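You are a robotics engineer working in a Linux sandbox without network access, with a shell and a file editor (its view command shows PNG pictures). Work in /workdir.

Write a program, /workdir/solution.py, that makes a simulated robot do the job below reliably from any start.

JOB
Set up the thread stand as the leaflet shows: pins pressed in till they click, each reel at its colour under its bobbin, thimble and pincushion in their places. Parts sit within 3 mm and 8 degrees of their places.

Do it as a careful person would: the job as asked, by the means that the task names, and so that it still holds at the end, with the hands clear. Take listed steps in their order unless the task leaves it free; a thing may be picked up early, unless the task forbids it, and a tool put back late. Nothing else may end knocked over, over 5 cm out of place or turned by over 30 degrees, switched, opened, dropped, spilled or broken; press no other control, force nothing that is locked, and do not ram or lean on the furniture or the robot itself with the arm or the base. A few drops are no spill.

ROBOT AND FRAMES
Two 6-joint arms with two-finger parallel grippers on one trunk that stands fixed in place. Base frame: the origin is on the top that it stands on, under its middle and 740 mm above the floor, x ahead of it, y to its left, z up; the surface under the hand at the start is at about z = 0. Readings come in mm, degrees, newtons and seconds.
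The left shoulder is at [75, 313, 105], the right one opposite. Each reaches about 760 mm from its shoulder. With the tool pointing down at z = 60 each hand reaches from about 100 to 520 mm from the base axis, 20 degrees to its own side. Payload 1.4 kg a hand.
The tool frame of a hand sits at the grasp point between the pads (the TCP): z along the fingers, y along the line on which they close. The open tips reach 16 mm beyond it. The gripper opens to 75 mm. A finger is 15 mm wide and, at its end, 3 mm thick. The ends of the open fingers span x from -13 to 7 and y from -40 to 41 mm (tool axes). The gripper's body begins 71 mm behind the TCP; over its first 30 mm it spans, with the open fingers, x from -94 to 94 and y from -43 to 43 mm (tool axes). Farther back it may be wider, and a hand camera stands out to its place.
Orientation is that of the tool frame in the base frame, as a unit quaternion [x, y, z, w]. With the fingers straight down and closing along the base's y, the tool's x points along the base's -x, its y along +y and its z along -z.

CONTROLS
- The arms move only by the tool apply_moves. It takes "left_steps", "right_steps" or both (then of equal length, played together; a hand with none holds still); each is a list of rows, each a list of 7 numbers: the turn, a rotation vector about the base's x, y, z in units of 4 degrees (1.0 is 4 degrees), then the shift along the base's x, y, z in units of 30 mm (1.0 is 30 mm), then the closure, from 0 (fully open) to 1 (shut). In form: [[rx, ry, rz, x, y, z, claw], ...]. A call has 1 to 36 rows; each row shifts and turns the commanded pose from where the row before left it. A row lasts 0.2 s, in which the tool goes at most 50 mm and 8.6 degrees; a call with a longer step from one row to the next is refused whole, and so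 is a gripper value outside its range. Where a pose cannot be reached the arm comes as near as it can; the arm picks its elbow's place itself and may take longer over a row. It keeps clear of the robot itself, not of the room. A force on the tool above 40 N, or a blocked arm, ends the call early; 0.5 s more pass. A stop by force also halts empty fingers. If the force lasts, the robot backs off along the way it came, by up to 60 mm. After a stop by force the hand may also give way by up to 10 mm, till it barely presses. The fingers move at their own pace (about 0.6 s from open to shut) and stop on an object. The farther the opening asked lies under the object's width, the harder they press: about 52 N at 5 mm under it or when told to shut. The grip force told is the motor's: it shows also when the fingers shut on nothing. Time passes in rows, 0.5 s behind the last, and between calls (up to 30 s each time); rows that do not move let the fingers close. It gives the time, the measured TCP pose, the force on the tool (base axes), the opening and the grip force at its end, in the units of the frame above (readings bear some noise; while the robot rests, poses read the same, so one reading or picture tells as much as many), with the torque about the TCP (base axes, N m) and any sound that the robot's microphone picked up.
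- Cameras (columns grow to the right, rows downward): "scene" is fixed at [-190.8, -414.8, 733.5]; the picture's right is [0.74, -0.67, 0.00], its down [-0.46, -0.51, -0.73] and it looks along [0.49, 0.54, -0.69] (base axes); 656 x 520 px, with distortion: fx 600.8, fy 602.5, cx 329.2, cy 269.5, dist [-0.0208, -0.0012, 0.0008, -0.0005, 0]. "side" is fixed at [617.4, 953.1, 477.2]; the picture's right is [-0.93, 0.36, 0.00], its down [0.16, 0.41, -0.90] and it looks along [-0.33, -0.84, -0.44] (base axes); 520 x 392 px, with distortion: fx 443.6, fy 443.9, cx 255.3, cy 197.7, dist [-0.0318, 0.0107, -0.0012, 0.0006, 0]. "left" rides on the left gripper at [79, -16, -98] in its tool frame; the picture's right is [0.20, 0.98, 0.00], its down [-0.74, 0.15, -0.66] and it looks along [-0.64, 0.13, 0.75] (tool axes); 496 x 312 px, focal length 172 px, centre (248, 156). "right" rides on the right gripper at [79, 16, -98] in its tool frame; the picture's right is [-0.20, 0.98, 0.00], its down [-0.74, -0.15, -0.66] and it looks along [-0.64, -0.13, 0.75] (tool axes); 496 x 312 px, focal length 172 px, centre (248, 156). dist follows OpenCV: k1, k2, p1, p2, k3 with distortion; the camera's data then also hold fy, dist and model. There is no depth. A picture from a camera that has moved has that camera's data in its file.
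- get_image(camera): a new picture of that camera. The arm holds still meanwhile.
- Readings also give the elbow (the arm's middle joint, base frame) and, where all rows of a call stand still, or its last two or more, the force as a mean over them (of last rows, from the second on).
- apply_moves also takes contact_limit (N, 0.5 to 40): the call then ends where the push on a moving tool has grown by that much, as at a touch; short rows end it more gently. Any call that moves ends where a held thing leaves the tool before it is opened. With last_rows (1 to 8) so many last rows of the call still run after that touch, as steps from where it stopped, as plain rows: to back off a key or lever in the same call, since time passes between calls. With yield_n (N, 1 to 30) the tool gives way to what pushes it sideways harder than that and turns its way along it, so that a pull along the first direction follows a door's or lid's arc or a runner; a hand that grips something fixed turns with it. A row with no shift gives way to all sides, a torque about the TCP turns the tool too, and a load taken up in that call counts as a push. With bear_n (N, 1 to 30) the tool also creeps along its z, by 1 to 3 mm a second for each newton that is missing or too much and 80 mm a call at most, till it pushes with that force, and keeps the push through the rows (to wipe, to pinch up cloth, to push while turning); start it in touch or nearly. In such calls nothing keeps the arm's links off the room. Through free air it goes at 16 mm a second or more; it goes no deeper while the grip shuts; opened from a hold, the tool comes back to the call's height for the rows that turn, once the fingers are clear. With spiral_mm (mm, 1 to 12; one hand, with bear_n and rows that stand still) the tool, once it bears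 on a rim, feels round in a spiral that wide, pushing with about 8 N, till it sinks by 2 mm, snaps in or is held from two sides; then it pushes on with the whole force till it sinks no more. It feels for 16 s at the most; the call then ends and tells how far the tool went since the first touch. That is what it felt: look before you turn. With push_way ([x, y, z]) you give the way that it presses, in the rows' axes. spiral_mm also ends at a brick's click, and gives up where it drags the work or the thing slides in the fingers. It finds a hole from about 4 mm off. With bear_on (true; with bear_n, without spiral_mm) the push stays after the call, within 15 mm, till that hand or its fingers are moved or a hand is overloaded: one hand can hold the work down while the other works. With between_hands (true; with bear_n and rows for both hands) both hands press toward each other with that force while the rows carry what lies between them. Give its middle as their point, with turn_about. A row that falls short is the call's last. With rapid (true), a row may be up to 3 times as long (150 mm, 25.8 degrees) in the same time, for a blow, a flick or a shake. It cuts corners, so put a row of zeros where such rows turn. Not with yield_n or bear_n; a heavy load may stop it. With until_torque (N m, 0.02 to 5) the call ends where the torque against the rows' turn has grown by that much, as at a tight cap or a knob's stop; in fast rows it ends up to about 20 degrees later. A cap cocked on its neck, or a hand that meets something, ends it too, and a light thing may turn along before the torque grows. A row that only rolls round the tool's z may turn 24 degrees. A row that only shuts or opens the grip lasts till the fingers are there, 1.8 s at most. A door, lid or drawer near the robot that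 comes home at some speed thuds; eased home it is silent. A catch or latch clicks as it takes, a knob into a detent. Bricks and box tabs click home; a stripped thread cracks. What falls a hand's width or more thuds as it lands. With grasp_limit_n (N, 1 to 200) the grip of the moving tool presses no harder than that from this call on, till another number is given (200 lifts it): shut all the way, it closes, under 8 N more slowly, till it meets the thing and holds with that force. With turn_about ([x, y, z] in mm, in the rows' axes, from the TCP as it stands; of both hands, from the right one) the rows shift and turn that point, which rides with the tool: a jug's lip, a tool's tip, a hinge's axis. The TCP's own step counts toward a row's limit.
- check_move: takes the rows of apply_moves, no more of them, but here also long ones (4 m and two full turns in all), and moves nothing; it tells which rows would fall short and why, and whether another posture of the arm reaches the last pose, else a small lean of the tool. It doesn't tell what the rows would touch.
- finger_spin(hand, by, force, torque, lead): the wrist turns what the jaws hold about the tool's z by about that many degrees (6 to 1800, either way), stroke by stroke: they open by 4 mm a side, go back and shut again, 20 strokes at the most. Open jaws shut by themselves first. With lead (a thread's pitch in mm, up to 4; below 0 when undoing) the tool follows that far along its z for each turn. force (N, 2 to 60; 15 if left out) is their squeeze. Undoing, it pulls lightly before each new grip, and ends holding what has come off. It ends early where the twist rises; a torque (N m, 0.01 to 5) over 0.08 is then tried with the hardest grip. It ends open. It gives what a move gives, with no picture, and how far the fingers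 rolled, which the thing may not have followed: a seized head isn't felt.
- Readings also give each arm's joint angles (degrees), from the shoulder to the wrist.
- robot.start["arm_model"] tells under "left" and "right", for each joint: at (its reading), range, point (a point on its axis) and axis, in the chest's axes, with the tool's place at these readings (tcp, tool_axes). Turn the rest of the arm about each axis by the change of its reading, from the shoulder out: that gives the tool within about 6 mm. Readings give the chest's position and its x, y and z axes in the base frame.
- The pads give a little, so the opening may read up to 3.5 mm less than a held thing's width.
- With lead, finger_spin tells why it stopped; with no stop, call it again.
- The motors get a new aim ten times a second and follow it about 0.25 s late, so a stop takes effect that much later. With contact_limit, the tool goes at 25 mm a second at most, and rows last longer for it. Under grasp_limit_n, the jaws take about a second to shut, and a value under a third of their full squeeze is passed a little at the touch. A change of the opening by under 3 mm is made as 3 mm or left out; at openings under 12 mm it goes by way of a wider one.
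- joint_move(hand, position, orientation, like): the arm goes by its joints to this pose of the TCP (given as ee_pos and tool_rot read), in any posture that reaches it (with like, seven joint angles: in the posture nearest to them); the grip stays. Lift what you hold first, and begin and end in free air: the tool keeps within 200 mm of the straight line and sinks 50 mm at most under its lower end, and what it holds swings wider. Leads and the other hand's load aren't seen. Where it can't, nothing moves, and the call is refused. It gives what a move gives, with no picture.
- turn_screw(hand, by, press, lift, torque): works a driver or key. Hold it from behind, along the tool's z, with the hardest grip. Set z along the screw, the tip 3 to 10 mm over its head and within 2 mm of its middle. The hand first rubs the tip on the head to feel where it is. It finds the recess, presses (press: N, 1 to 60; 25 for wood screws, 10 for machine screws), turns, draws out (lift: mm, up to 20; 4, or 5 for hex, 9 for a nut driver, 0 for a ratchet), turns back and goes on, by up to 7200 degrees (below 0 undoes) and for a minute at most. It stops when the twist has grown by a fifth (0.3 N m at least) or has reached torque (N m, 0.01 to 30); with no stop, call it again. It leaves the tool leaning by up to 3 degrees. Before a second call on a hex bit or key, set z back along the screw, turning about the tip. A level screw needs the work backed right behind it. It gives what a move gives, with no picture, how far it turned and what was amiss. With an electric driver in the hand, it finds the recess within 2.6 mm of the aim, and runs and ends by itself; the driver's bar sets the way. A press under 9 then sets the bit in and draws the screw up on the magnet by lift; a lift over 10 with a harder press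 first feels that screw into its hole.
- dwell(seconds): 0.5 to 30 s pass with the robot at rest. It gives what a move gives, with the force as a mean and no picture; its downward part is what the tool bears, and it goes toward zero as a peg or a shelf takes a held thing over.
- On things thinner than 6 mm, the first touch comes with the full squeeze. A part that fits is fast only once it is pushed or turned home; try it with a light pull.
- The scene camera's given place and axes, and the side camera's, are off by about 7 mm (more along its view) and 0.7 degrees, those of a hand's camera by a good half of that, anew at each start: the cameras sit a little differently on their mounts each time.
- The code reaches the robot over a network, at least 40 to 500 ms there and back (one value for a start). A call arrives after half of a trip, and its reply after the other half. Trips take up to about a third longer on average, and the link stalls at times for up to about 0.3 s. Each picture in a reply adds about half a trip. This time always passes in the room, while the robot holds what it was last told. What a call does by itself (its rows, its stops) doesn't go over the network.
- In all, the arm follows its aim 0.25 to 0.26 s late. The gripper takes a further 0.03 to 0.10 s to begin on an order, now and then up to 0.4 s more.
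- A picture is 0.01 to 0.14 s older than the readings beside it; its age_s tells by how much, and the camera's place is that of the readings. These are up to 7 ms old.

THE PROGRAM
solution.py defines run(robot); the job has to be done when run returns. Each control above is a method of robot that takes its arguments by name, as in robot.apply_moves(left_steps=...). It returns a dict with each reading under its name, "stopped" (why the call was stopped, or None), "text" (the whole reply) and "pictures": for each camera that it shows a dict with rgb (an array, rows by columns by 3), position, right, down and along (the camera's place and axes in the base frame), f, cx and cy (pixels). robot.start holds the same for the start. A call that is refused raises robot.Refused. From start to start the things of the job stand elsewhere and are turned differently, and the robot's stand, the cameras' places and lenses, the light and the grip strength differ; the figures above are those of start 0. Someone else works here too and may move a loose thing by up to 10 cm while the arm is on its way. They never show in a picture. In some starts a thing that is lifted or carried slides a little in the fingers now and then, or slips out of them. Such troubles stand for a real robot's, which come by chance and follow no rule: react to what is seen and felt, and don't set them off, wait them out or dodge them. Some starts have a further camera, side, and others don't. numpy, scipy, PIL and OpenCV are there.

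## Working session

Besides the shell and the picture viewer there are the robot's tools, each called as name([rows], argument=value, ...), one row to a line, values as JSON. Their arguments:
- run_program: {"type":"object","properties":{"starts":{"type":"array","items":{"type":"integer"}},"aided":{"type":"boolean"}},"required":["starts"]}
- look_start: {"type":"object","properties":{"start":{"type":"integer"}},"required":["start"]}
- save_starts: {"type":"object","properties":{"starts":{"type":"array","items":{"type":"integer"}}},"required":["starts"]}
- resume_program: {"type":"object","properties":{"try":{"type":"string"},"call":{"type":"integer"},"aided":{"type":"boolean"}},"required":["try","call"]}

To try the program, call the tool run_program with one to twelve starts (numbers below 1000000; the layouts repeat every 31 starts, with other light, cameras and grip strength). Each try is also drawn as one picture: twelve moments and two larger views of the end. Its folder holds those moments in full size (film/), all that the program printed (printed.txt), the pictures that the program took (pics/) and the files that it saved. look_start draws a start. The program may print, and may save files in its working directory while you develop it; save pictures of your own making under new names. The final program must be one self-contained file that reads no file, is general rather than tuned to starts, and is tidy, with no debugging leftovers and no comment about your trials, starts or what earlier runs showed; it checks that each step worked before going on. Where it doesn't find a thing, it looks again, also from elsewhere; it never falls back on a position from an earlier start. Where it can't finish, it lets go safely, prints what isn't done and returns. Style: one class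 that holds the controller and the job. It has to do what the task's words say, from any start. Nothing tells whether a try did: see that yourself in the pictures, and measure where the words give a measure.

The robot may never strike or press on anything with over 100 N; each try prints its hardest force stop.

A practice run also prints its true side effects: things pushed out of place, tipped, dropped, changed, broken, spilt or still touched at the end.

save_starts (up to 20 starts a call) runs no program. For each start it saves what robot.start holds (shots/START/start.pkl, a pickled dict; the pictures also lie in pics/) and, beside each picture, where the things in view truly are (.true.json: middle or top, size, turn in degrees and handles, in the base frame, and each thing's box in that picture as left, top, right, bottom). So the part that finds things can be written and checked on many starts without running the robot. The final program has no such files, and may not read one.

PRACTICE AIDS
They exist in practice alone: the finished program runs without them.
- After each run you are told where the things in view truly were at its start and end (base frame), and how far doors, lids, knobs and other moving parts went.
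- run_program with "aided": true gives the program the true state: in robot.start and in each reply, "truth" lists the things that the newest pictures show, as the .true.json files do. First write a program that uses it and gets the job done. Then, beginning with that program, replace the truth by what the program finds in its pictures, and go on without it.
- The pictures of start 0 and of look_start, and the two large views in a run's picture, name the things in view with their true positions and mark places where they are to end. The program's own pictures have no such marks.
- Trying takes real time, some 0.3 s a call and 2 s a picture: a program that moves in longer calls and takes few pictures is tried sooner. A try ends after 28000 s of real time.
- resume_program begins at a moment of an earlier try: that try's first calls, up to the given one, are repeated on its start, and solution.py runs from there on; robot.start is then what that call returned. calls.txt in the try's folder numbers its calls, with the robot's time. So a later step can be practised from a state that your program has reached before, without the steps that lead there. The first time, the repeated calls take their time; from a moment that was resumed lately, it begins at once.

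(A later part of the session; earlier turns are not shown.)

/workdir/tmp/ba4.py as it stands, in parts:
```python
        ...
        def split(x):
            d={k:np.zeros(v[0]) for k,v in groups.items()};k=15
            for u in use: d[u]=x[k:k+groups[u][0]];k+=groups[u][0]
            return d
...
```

run_program(starts=[328,329,330,331,332,333,334,335,336,337])

```text
start 328: the program ran to its end; ended at 1433 s after 754 calls; force stops 0; side effects: none; picture: runs/056_start328/film.png
truly, at the start (base frame, mm): thread stand middle [253.0, 186.0, 24.0], turned -3.0 degrees; red cotton reel middle [370.0, 540.0, 21.0], turned 149.0 degrees; red wound bobbin middle [92.0, -142.0, 6.0], turned 13.0 degrees; yellow cotton reel middle [401.0, 468.0, 21.0], turned -39.0 degrees; yellow wound bobbin middle [197.0, -129.0, 6.0], turned 117.0 degrees; green cotton reel middle [331.0, 648.0, 21.0], turned -41.0 degrees; green wound bobbin middle [103.0, -16.0, 6.0], turned 126.0 degrees; blue cotton reel middle [152.0, 402.0, 21.0], turned 81.0 degrees; blue wound bobbin middle [205.0, -58.0, 6.0], turned -166.0 degrees; purple cotton reel middle [329.0, 434.0, 21.0], turned 78.0 degrees; purple wound bobbin middle [214.0, -8.0, 6.0], turned -108.0 degrees; pink cotton reel middle [254.0, 654.0, 21.0], turned -51.0 degrees; pink wound bobbin middle [280.0, 17.0, 6.0], turned -98.0 degrees; steel thimble middle [167.0, 332.0, 11.0], turned 17.0 degrees; red pincushion middle [179.0, 536.0, 19.0], turned -71.0 degrees; brass reel pin middle [346.0, 8.0, 48.0], turned -75.0 degrees
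truly, at the end (base frame, mm): thread stand middle [253.0, 186.0, 24.0], turned -3.0 degrees; red cotton reel middle [146.0, 159.0, 47.0], turned 57.0 degrees; red wound bobbin middle [145.0, 159.0, 74.0], turned 60.0 degrees; yellow cotton reel middle [212.0, 155.0, 47.0], turned -112.0 degrees; yellow wound bobbin middle [210.0, 156.0, 74.0], turned 146.0 degrees; green cotton reel middle [276.0, 152.0, 47.0], turned -145.0 degrees; green wound bobbin middle [275.0, 151.0, 74.0], turned 166.0 degrees; blue cotton reel middle [150.0, 232.0, 71.0], turned -44.0 degrees; blue wound bobbin middle [149.0, 232.0, 98.0], turned -115.0 degrees; purple cotton reel middle [215.0, 228.0, 71.0], turned 25.0 degrees; purple wound bobbin middle [214.0, 229.0, 98.0], turned -68.0 degrees; pink cotton reel middle [280.0, 225.0, 71.0], turned -125.0 degrees; pink wound bobbin middle [279.0, 225.0, 98.0], turned -67.0 degrees; steel thimble middle [349.0, 144.0, 35.0], turned -123.0 degrees; red pincushion middle [352.0, 219.0, 57.0], turned 177.0 degrees; brass reel pin middle [146.0, 158.0, 50.0], turned -58.0 degrees

start 329: the program ran to its end; ended at 1418 s after 788 calls; force stops 0; side effects: none; picture: runs/056_start329/film.png
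truly, at the start (base frame, mm): thread stand middle [280.0, 208.0, 24.0], turned 154.0 degrees; red cotton reel middle [412.0, 367.0, 21.0], turned 17.0 degrees; red wound bobbin middle [95.0, -150.0, 6.0], turned -122.0 degrees; yellow cotton reel middle [194.0, 394.0, 21.0], turned 130.0 degrees; yellow wound bobbin middle [192.0, -158.0, 6.0], turned -50.0 degrees; green cotton reel middle [467.0, 612.0, 21.0], turned 162.0 degrees; green wound bobbin middle [80.0, 71.0, 6.0], turned 133.0 degrees; blue cotton reel middle [331.0, 390.0, 21.0], turned -45.0 degrees; blue wound bobbin middle [181.0, 52.0, 6.0], turned -79.0 degrees; purple cotton reel middle [362.0, 480.0, 21.0], turned -176.0 degrees; purple wound bobbin middle [134.0, -28.0, 6.0], turned 26.0 degrees; pink cotton reel middle [309.0, 523.0, 21.0], turned 87.0 degrees; pink wound bobbin middle [248.0, 40.0, 6.0], turned -108.0 degrees; steel thimble middle [280.0, 442.0, 11.0], turned 126.0 degrees; red pincushion middle [130.0, 445.0, 19.0], turned -98.0 degrees; brass reel pin middle [390.0, -31.0, 48.0], turned -122.0 degrees
truly, at the end (base frame, mm): thread stand middle [280.0, 208.0, 24.0], turned 154.0 degrees; red cotton reel middle [388.0, 193.0, 47.0], turned 21.0 degrees; red wound bobbin middle [388.0, 193.0, 74.0], turned -73.0 degrees; yellow cotton reel middle [330.0, 221.0, 47.0], turned 96.0 degrees; yellow wound bobbin middle [330.0, 221.0, 74.0], turned 10.0 degrees; green cotton reel middle [273.0, 249.0, 47.0], turned 136.0 degrees; green wound bobbin middle [272.0, 249.0, 74.0], turned -164.0 degrees; blue cotton reel middle [356.0, 126.0, 71.0], turned -74.0 degrees; blue wound bobbin middle [356.0, 126.0, 98.0], turned -36.0 degrees; purple cotton reel middle [298.0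, 154.0, 71.0], turned 124.0 degrees; purple wound bobbin middle [296.0, 154.0, 98.0], turned 72.0 degrees; pink cotton reel middle [239.0, 184.0, 71.0], turned 5.0 degrees; pink wound bobbin middle [240.0, 183.0, 98.0], turned -85.0 degrees; steel thimble middle [210.0, 285.0, 35.0], turned 111.0 degrees; red pincushion middle [177.0, 218.0, 57.0], turned 97.0 degrees; brass reel pin middle [388.0, 192.0, 50.0], turned -106.0 degrees

start 330: the program ran to its end; ended at 1789 s after 873 calls; force stops 0; side effects: none; picture: runs/056_start330/film.png
truly, at the start (base frame, mm): thread stand middle [268.0, 199.0, 24.0], turned 174.0 degrees; red cotton reel middle [282.0, 445.0, 21.0], turned -30.0 degrees; red wound bobbin middle [-11.0, -83.0, 6.0], turned 128.0 degrees; yellow cotton reel middle [357.0, 567.0, 21.0], turned 112.0 degrees; yellow wound bobbin middle [217.0, -110.0, 6.0], turned 19.0 degrees; green cotton reel middle [417.0, 596.0, 21.0], turned 144.0 degrees; green wound bobbin middle [-16.0, 72.0, 6.0], turned 15.0 degrees; blue cotton reel middle [331.0, 371.0, 21.0], turned -60.0 degrees; blue wound bobbin middle [119.0, 84.0, 6.0], turned 2.0 degrees; purple cotton reel middle [394.0, 354.0, 21.0], turned 121.0 degrees; purple wound bobbin middle [43.0, 124.0, 6.0], turned 180.0 degrees; pink cotton reel middle [209.0, 668.0, 21.0], turned -102.0 degrees; pink wound bobbin middle [258.0, 7.0, 6.0], turned -110.0 degrees; steel thimble middle [121.0, 365.0, 11.0], turned 73.0 degrees; red pincushion middle [59.0, 538.0, 19.0], turned -114.0 degrees; brass reel pin middle [365.0, 24.0, 48.0], turned -95.0 degrees
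truly, at the end (base frame, mm): thread stand middle [268.0, 199.0, 24.0], turned 174.0 degrees; red cotton reel middle [377.0, 222.0, 47.0], turned -26.0 degrees; red wound bobbin middle [376.0, 220.0, 74.0], turned -128.0 degrees; yellow cotton reel middle [312.0, 229.0, 47.0], turned 61.0 degrees; yellow wound bobbin middle [311.0, 229.0, 74.0], turned 94.0 degrees; green cotton reel middle [248.0, 235.0, 47.0], turned 100.0 degrees; green wound bobbin middle [247.0, 234.0, 74.0], turned -24.0 degrees; blue cotton reel middle [369.0, 149.0, 71.0], turned -119.0 degrees; blue wound bobbin middle [368.0, 149.0, 98.0], turned 38.0 degrees; purple cotton reel middle [305.0, 156.0, 71.0], turned 83.0 degrees; purple wound bobbin middle [303.0, 156.0, 98.0], turned -159.0 degrees; pink cotton reel middle [239.0, 162.0, 71.0], turned 160.0 degrees; pink wound bobbin middle [240.0, 161.0, 98.0], turned -92.0 degrees; steel thimble middle [176.0, 246.0, 35.0], turned 93.0 degrees; red pincushion middle [168.0, 172.0, 57.0], turned 81.0 degrees; brass reel pin middle [376.0, 221.0, 50.0], turned -64.0 degrees

start 331: the program ran to its end; ended at 1193 s after 705 calls; force stops 0; side effects: none; picture: runs/056_start331/film.png
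truly, at the start (base frame, mm): thread stand middle [243.0, 172.0, 24.0], turned 104.0 degrees; red cotton reel middle [461.0, 377.0, 21.0], turned -176.0 degrees; red wound bobbin middle [-14.0, -173.0, 6.0], turned -127.0 degrees; yellow cotton reel middle [294.0, 413.0, 21.0], turned 83.0 degrees; yellow wound bobbin middle [356.0, -200.0, 6.0], turned 32.0 degrees; green cotton reel middle [412.0, 526.0, 21.0], turned -164.0 degrees; green wound bobbin middle [111.0, -75.0, 6.0], turned 77.0 degrees; blue cotton reel middle [239.0, 356.0, 21.0], turned -22.0 degrees; blue wound bobbin middle [205.0, -167.0, 6.0], turned 110.0 degrees; purple cotton reel middle [325.0, 358.0, 21.0], turned -99.0 degrees; purple wound bobbin middle [222.0, -84.0, 6.0], turned -107.0 degrees; pink cotton reel middle [237.0, 573.0, 21.0], turned 50.0 degrees; pink wound bobbin middle [166.0, -54.0, 6.0], turned -157.0 degrees; steel thimble middle [137.0, 353.0, 11.0], turned -91.0 degrees; red pincushion middle [153.0, 436.0, 19.0], turned -97.0 degrees; brass reel pin middle [321.0, -30.0, 48.0], turned -105.0 degrees
truly, at the end (base frame, mm): thread stand middle [243.0, 172.0, 24.0], turned 104.0 degrees; red cotton reel middle [302.0, 79.0, 47.0], turned 155.0 degrees; red wound bobbin middle [301.0, 79.0, 74.0], turned -35.0 degrees; yellow cotton reel middle [285.0, 141.0, 47.0], turned 39.0 degrees; yellow wound bobbin middle [285.0, 141.0, 74.0], turned 15.0 degrees; green cotton reel middle [269.0, 205.0, 47.0], turned 142.0 degrees; green wound bobbin middle [269.0, 205.0, 74.0], turned 137.0 degrees; blue cotton reel middle [230.0, 60.0, 71.0], turned -96.0 degrees; blue wound bobbin middle [230.0, 60.0, 98.0], turned 145.0 degrees; purple cotton reel middle [214.0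, 124.0, 71.0], turned -159.0 degrees; purple wound bobbin middle [214.0, 123.0, 98.0], turned -83.0 degrees; pink cotton reel middle [198.0, 187.0, 71.0], turned -33.0 degrees; pink wound bobbin middle [198.0, 185.0, 98.0], turned -127.0 degrees; steel thimble middle [256.0, 275.0, 35.0], turned -158.0 degrees; red pincushion middle [184.0, 257.0, 57.0], turned -172.0 degrees; brass reel pin middle [285.0, 141.0, 50.0], turned -80.0 degrees

start 332: the program ran to its end; ended at 1254 s after 722 calls; force stops 0; side effects: none; picture: runs/056_start332/film.png
truly, at the start (base frame, mm): thread stand middle [287.0, 234.0, 24.0], turned -31.0 degrees; red cotton reel middle [432.0, 467.0, 21.0], turned 1.0 degrees; red wound bobbin middle [144.0, -198.0, 6.0], turned 45.0 degrees; yellow cotton reel middle [306.0, 497.0, 21.0], turned -138.0 degrees; yellow wound bobbin middle [430.0, -128.0, 6.0], turned -166.0 degrees; green cotton reel middle [413.0, 521.0, 21.0], turned -23.0 degrees; green wound bobbin middle [236.0, 66.0, 6.0], turned -73.0 degrees; blue cotton reel middle [310.0, 438.0, 21.0], turned -67.0 degrees; blue wound bobbin middle [204.0, 11.0, 6.0], turned -4.0 degrees; purple cotton reel middle [368.0, 458.0, 21.0], turned -74.0 degrees; purple wound bobbin middle [84.0, -41.0, 6.0], turned 91.0 degrees; pink cotton reel middle [402.0, 577.0, 21.0], turned 70.0 degrees; pink wound bobbin middle [275.0, -48.0, 6.0], turned -90.0 degrees; steel thimble middle [171.0, 449.0, 11.0], turned -94.0 degrees; red pincushion middle [173.0, 532.0, 19.0], turned -123.0 degrees; brass reel pin middle [331.0, 27.0, 48.0], turned -88.0 degrees
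truly, at the end (base frame, mm): thread stand middle [287.0, 234.0, 24.0], turned -31.0 degrees; red cotton reel middle [180.0, 259.0, 47.0], turned 7.0 degrees; red wound bobbin middle [178.0, 259.0, 74.0], turned 111.0 degrees; yellow cotton reel middle [236.0, 226.0, 47.0], turned 97.0 degrees; yellow wound bobbin middle [236.0, 226.0, 74.0], turned -114.0 degrees; green cotton reel middle [292.0, 192.0, 47.0], turned -136.0 degrees; green wound bobbin middle [291.0, 192.0, 74.0], turned -40.0 degrees; blue cotton reel middle [219.0, 323.0, 71.0], turned -82.0 degrees; blue wound bobbin middle [219.0, 323.0, 98.0], turned 61.0 degrees; purple cotton reel middle [275.0, 289.0, 71.0], turned -104.0 degrees; purple wound bobbin middle [273.0, 289.0, 98.0], turned 166.0 degrees; pink cotton reel middle [331.0, 257.0, 71.0], turned 43.0 degrees; pink wound bobbin middle [331.0, 256.0, 98.0], turned -15.0 degrees; steel thimble middle [351.0, 151.0, 35.0], turned 92.0 degrees; red pincushion middle [389.0, 214.0, 57.0], turned -139.0 degrees; brass reel pin middle [179.0, 259.0, 50.0], turned -35.0 degrees

start 333: the program ran to its end; ended at 1180 s after 702 calls; force stops 0; side effects: none; picture: runs/056_start333/film.png
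truly, at the start (base frame, mm): thread stand middle [281.0, -156.0, 24.0], turned -176.0 degrees; red cotton reel middle [420.0, -14.0, 21.0], turned -173.0 degrees; red wound bobbin middle [167.0, -512.0, 6.0], turned -116.0 degrees; yellow cotton reel middle [415.0, 92.0, 21.0], turned -81.0 degrees; yellow wound bobbin middle [211.0, -463.0, 6.0], turned -115.0 degrees; green cotton reel middle [380.0, 180.0, 21.0], turned 8.0 degrees; green wound bobbin middle [265.0, -361.0, 6.0], turned -85.0 degrees; blue cotton reel middle [290.0, -25.0, 21.0], turned -88.0 degrees; blue wound bobbin middle [196.0, -371.0, 6.0], turned -69.0 degrees; purple cotton reel middle [308.0, 64.0, 21.0], turned 110.0 degrees; purple wound bobbin middle [133.0, -398.0, 6.0], turned 150.0 degrees; pink cotton reel middle [171.0, 180.0, 21.0], turned 50.0 degrees; pink wound bobbin middle [232.0, -323.0, 6.0], turned 96.0 degrees; steel thimble middle [97.0, -113.0, 11.0], turned -93.0 degrees; red pincushion middle [224.0, 79.0, 19.0], turned -109.0 degrees; brass reel pin middle [336.0, -442.0, 48.0], turned -86.0 degrees
truly, at the end (base frame, mm): thread stand middle [281.0, -156.0, 24.0], turned -176.0 degrees; red cotton reel middle [383.0, -116.0, 47.0], turned -168.0 degrees; red wound bobbin middle [383.0, -117.0, 74.0], turned -25.0 degrees; yellow cotton reel middle [319.0, -120.0, 47.0], turned -112.0 degrees; yellow wound bobbin middle [318.0, -120.0, 74.0], turned -34.0 degrees; green cotton reel middle [254.0, -124.0, 47.0], turned -37.0 degrees; green wound bobbin middle [253.0, -125.0, 74.0], turned -25.0 degrees; blue cotton reel middle [389.0, -189.0, 71.0], turned -128.0 degrees; blue wound bobbin middle [388.0, -190.0, 98.0], turned 4.0 degrees; purple cotton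 reel middle [323.0, -193.0, 71.0], turned 78.0 degrees; purple wound bobbin middle [323.0, -195.0, 98.0], turned -170.0 degrees; pink cotton reel middle [259.0, -198.0, 71.0], turned 12.0 degrees; pink wound bobbin middle [258.0, -198.0, 98.0], turned 163.0 degrees; steel thimble middle [182.0, -125.0, 35.0], turned -95.0 degrees; red pincushion middle [186.0, -198.0, 57.0], turned -109.0 degrees; brass reel pin middle [383.0, -116.0, 49.0], turned -19.0 degrees

start 334: the program ran to its end; ended at 1262 s after 723 calls; force stops 0; side effects: none; picture: runs/056_start334/film.png
truly, at the start (base frame, mm): thread stand middle [283.0, 235.0, 24.0], turned -91.0 degrees; red cotton reel middle [536.0, 498.0, 21.0], turned -125.0 degrees; red wound bobbin middle [143.0, -84.0, 6.0], turned -43.0 degrees; yellow cotton reel middle [423.0, 446.0, 21.0], turned 12.0 degrees; yellow wound bobbin middle [178.0, -129.0, 6.0], turned -86.0 degrees; green cotton reel middle [356.0, 686.0, 21.0], turned -32.0 degrees; green wound bobbin middle [274.0, -57.0, 6.0], turned -74.0 degrees; blue cotton reel middle [219.0, 460.0, 21.0], turned 78.0 degrees; blue wound bobbin middle [165.0, 86.0, 6.0], turned -67.0 degrees; purple cotton reel middle [422.0, 312.0, 21.0], turned 162.0 degrees; purple wound bobbin middle [114.0, -41.0, 6.0], turned -15.0 degrees; pink cotton reel middle [229.0, 535.0, 21.0], turned -97.0 degrees; pink wound bobbin middle [398.0, 116.0, 6.0], turned -163.0 degrees; steel thimble middle [284.0, 438.0, 11.0], turned 9.0 degrees; red pincushion middle [110.0, 434.0, 19.0], turned -102.0 degrees; brass reel pin middle [379.0, 57.0, 48.0], turned -93.0 degrees
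truly, at the end (base frame, mm): thread stand middle [283.0, 235.0, 24.0], turned -91.0 degrees; red cotton reel middle [250.0, 341.0, 47.0], turned -117.0 degrees; red wound bobbin middle [249.0, 340.0, 74.0], turned 53.0 degrees; yellow cotton reel middle [250.0, 275.0, 47.0], turned -12.0 degrees; yellow wound bobbin middle [248.0, 275.0, 74.0], turned -16.0 degrees; green cotton reel middle [249.0, 210.0, 47.0], turned -90.0 degrees; green wound bobbin middle [248.0, 210.0, 74.0], turned -36.0 degrees; blue cotton reel middle [325.0, 340.0, 71.0], turned 42.0 degrees; blue wound bobbin middle [324.0, 339.0, 98.0], turned 6.0 degrees; purple cotton reel middle [324.0, 274.0, 71.0], turned 163.0 degrees; purple wound bobbin middle [322.0, 274.0, 98.0], turned 70.0 degrees; pink cotton reel middle [322.0, 209.0, 71.0], turned -172.0 degrees; pink wound bobbin middle [323.0, 209.0, 98.0], turned 174.0 degrees; steel thimble middle [244.0, 139.0, 35.0], turned -37.0 degrees; red pincushion middle [318.0, 137.0, 57.0], turned 146.0 degrees; brass reel pin middle [250.0, 340.0, 50.0], turned -32.0 degrees

start 335: the program ran to its end; ended at 1621 s after 797 calls; force stops 0; side effects: none; picture: runs/056_start335/film.png
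truly, at the start (base frame, mm): thread stand middle [312.0, 190.0, 24.0], turned 150.0 degrees; red cotton reel middle [349.0, 470.0, 21.0], turned -118.0 degrees; red wound bobbin middle [129.0, -157.0, 6.0], turned -20.0 degrees; yellow cotton reel middle [297.0, 485.0, 21.0], turned -99.0 degrees; green cotton reel middle [444.0, 522.0, 21.0], turned 96.0 degrees; green wound bobbin middle [127.0, 63.0, 6.0], turned -71.0 degrees; blue cotton reel middle [195.0, 361.0, 21.0], turned -172.0 degrees; blue wound bobbin middle [266.0, -29.0, 6.0], turned 37.0 degrees; purple cotton reel middle [403.0, 412.0, 21.0], turned -131.0 degrees; purple wound bobbin middle [202.0, -29.0, 6.0], turned -160.0 degrees; pink cotton reel middle [274.0, 609.0, 21.0], turned -6.0 degrees; pink wound bobbin middle [286.0, 19.0, 6.0], turned -134.0 degrees; steel thimble middle [127.0, 255.0, 11.0], turned -95.0 degrees; red pincushion middle [234.0, 480.0, 19.0], turned -56.0 degrees; brass reel pin middle [384.0, -54.0, 48.0], turned -77.0 degrees; brass reel pin middle [395.0, -102.0, 48.0], turned -77.0 degrees
truly, at the end (base frame, mm): thread stand middle [312.0, 190.0, 24.0], turned 150.0 degrees; red cotton reel middle [419.0, 166.0, 47.0], turned -125.0 degrees; red wound bobbin middle [419.0, 167.0, 74.0], turned 47.0 degrees; yellow cotton reel middle [363.0, 199.0, 47.0], turned -116.0 degrees; yellow wound bobbin middle [363.0, 199.0, 74.0], turned -73.0 degrees; green cotton reel middle [308.0, 232.0, 47.0], turned 86.0 degrees; green wound bobbin middle [307.0, 231.0, 74.0], turned -15.0 degrees; blue cotton reel middle [382.0, 102.0, 71.0], turned 113.0 degrees; blue wound bobbin middle [382.0, 102.0, 98.0], turned 83.0 degrees; purple cotton reel middle [326.0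, 136.0, 71.0], turned 169.0 degrees; purple wound bobbin middle [326.0, 136.0, 98.0], turned -123.0 degrees; pink cotton reel middle [270.0, 168.0, 71.0], turned -104.0 degrees; pink wound bobbin middle [270.0, 167.0, 98.0], turned -119.0 degrees; steel thimble middle [248.0, 271.0, 35.0], turned -42.0 degrees; red pincushion middle [210.0, 208.0, 57.0], turned -153.0 degrees; brass reel pin middle [326.0, 135.0, 73.0], turned -47.0 degrees

start 336: the program ran to its end; ended at 1399 s after 653 calls; force stops 0; side effects: none; picture: runs/056_start336/film.png
truly, at the start (base frame, mm): thread stand middle [294.0, -196.0, 24.0], turned 175.0 degrees; red cotton reel middle [464.0, 44.0, 21.0], turned 152.0 degrees; red wound bobbin middle [66.0, -498.0, 6.0], turned 135.0 degrees; yellow cotton reel middle [217.0, 77.0, 21.0], turned -91.0 degrees; yellow wound bobbin middle [277.0, -506.0, 6.0], turned -18.0 degrees; green cotton reel middle [418.0, 210.0, 21.0], turned 121.0 degrees; green wound bobbin middle [197.0, -333.0, 6.0], turned 23.0 degrees; blue cotton reel middle [288.0, 5.0, 21.0], turned 100.0 degrees; blue wound bobbin middle [203.0, -459.0, 6.0], turned 133.0 degrees; purple cotton reel middle [394.0, -15.0, 21.0], turned -80.0 degrees; purple wound bobbin middle [266.0, -571.0, 6.0], turned -171.0 degrees; pink cotton reel middle [384.0, 84.0, 21.0], turned -120.0 degrees; pink wound bobbin middle [290.0, -333.0, 6.0], turned -61.0 degrees; steel thimble middle [211.0, -27.0, 11.0], turned -115.0 degrees; red pincushion middle [104.0, 4.0, 19.0], turned -79.0 degrees; brass reel pin middle [345.0, -333.0, 48.0], turned -86.0 degrees
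truly, at the end (base frame, mm): thread stand middle [294.0, -196.0, 24.0], turned 175.0 degrees; red cotton reel middle [401.0, -171.0, 47.0], turned -171.0 degrees; red wound bobbin middle [401.0, -172.0, 74.0], turned -107.0 degrees; yellow cotton reel middle [337.0, -165.0, 47.0], turned -114.0 degrees; yellow wound bobbin middle [337.0, -166.0, 74.0], turned 49.0 degrees; green cotton reel middle [272.0, -161.0, 47.0], turned 62.0 degrees; green wound bobbin middle [272.0, -160.0, 74.0], turned 91.0 degrees; blue cotton reel middle [396.0, -244.0, 71.0], turned 57.0 degrees; blue wound bobbin middle [396.0, -245.0, 98.0], turned -172.0 degrees; purple cotton reel middle [330.0, -239.0, 71.0], turned -102.0 degrees; purple wound bobbin middle [329.0, -240.0, 98.0], turned -112.0 degrees; pink cotton reel middle [266.0, -234.0, 71.0], turned -166.0 degrees; pink wound bobbin middle [266.0, -234.0, 98.0], turned -53.0 degrees; red pincushion middle [195.0, -224.0, 57.0], turned -80.0 degrees; brass reel pin middle [401.0, -171.0, 50.0], turned -57.0 degrees; brass reel pin middle [337.0, -166.0, 50.0], turned -54.0 degrees

start 337: the program ran to its end; ended at 1180 s after 758 calls; force stops 0; side effects: none; picture: runs/056_start337/film.png
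truly, at the start (base frame, mm): thread stand middle [331.0, 214.0, 24.0], turned -150.0 degrees; red cotton reel middle [484.0, 572.0, 21.0], turned 30.0 degrees; red wound bobbin middle [250.0, -218.0, 6.0], turned -95.0 degrees; yellow cotton reel middle [397.0, 535.0, 21.0], turned -152.0 degrees; yellow wound bobbin middle [233.0, -131.0, 6.0], turned 10.0 degrees; green cotton reel middle [472.0, 650.0, 21.0], turned 43.0 degrees; green wound bobbin middle [134.0, 132.0, 6.0], turned 90.0 degrees; blue cotton reel middle [207.0, 439.0, 21.0], turned -140.0 degrees; blue wound bobbin middle [327.0, 27.0, 6.0], turned -86.0 degrees; purple cotton reel middle [445.0, 478.0, 21.0], turned 95.0 degrees; purple wound bobbin middle [62.0, 54.0, 6.0], turned -8.0 degrees; pink cotton reel middle [243.0, 555.0, 21.0], turned 94.0 degrees; pink wound bobbin middle [259.0, 22.0, 6.0], turned -68.0 degrees; steel thimble middle [141.0, 392.0, 11.0], turned 59.0 degrees; red pincushion middle [133.0, 514.0, 19.0], turned -98.0 degrees; brass reel pin middle [410.0, 23.0, 48.0], turned -106.0 degrees
truly, at the end (base frame, mm): thread stand middle [331.0, 214.0, 24.0], turned -150.0 degrees; red cotton reel middle [405.0, 295.0, 47.0], turned -30.0 degrees; red wound bobbin middle [405.0, 295.0, 74.0], turned -72.0 degrees; yellow cotton reel middle [349.0, 262.0, 47.0], turned 123.0 degrees; yellow wound bobbin middle [350.0, 264.0, 74.0], turned 77.0 degrees; green cotton reel middle [293.0, 231.0, 47.0], turned -33.0 degrees; green wound bobbin middle [293.0, 231.0, 74.0], turned 129.0 degrees; blue cotton reel middle [443.0, 231.0, 71.0], turned 159.0 degrees; blue wound bobbin middle [442.0, 232.0, 98.0], turned -47.0 degrees; purple cotton reel middle [385.0,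 199.0, 71.0], turned 58.0 degrees; purple wound bobbin middle [385.0, 199.0, 98.0], turned 33.0 degrees; pink cotton reel middle [329.0, 167.0, 71.0], turned 18.0 degrees; pink wound bobbin middle [329.0, 166.0, 98.0], turned -47.0 degrees; steel thimble middle [229.0, 198.0, 35.0], turned 156.0 degrees; red pincushion middle [265.0, 134.0, 57.0], turned 149.0 degrees; pin holder middle [420.0, -31.0, 11.0], turned -106.0 degrees
```

```bash
cd /workdir; d=runs/056_start336; cat $d/printed.txt | head; ls $d/pics/*.png | sort -V | tail -8; python - <<'E'
import cv2,glob,os,numpy as np
fs=sorted(glob.glob('/workdir/runs/056_start336/pics/*.png'),key=lambda f:int(os.path.basename(f).split('_')[0]))[-4:]
ims=[cv2.resize(cv2.imread(f),(868,546),interpolation=cv2.INTER_CUBIC) for f in fs]
cv2.imwrite('/workdir/tmp/a.png',np.concatenate([np.concatenate(ims[:2],1),np.concatenate(ims[2:],1)]))
E
for s in 328 329 330 331 332 333 334 335 336 337; do echo $s $(grep -c -i thud runs/056_start$s/calls.txt); done; tail -3 $d/calls.txt
```

```text
runs/056_start336/pics/682_right.png
runs/056_start336/pics/685_right.png
runs/056_start336/pics/690_right.png
runs/056_start336/pics/693_right.png
runs/056_start336/pics/698_right.png
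runs/056_start336/pics/702_right.png
runs/056_start336/pics/705_right.png
runs/056_start336/pics/708_right.png
328 0
329 0
330 0
331 0
332 0
333 0
334 0
335 0
336 0
337 0
651 1390.0 s get_image
652 1391.3 s check_move
653 1398.6 s apply_moves
```

View /workdir/tmp/a.png

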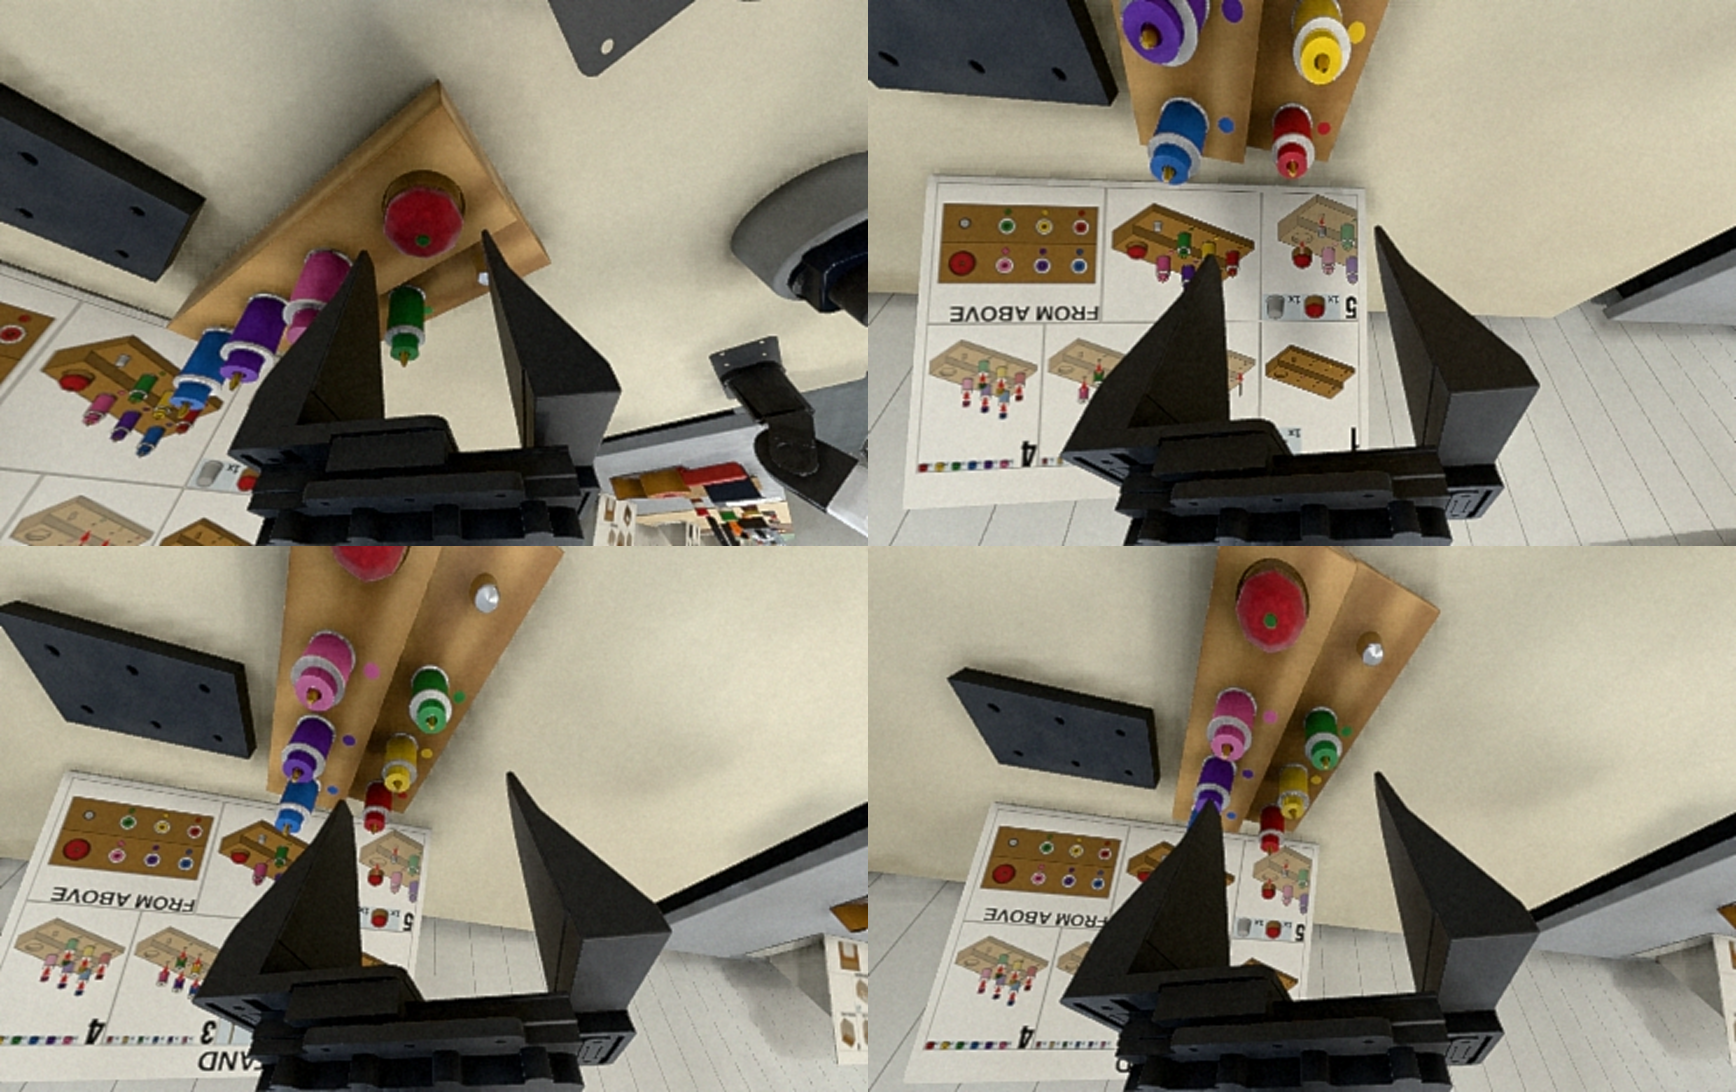

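View /workdir/runs/056_start336/film.png

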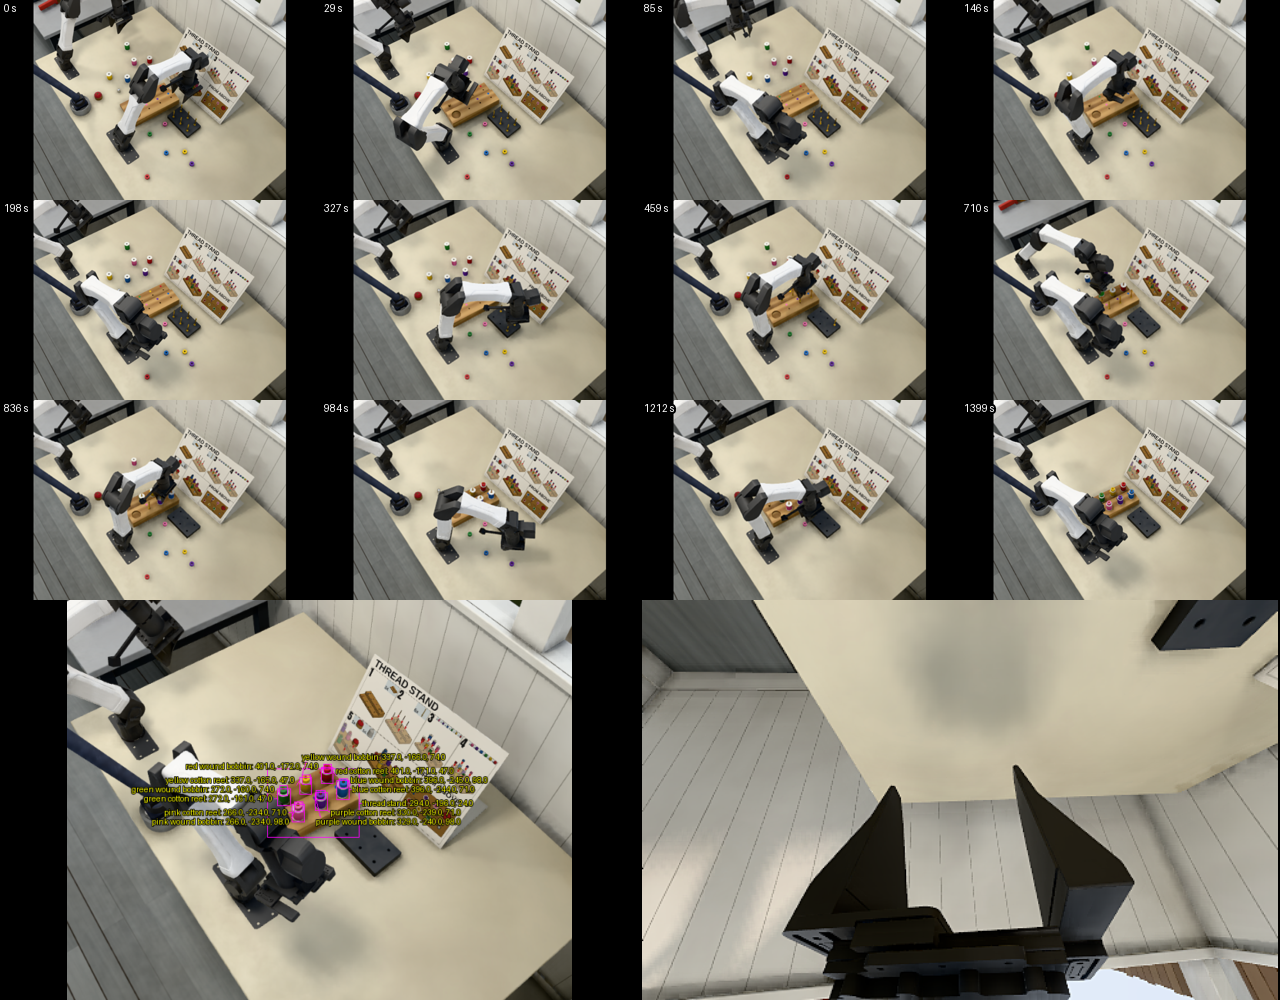

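```bash
cd /workdir && for s in 328 329 330 331 332 333 334 335 336 337; do echo $s dwell $(grep -c dwell runs/056_start$s/calls.txt) printed $(wc -c < runs/056_start$s/printed.txt); done; ls runs/056_start330; cmp solution.py tmp/solution_056.py && echo same
```

```text
328 dwell 0 printed 0
329 dwell 1 printed 0
330 dwell 0 printed 0
331 dwell 0 printed 0
332 dwell 0 printed 0
333 dwell 0 printed 0
334 dwell 0 printed 0
335 dwell 0 printed 0
336 dwell 0 printed 0
337 dwell 0 printed 0
calls.txt
film
film.png
pics
printed.txt
solution.py
same
```

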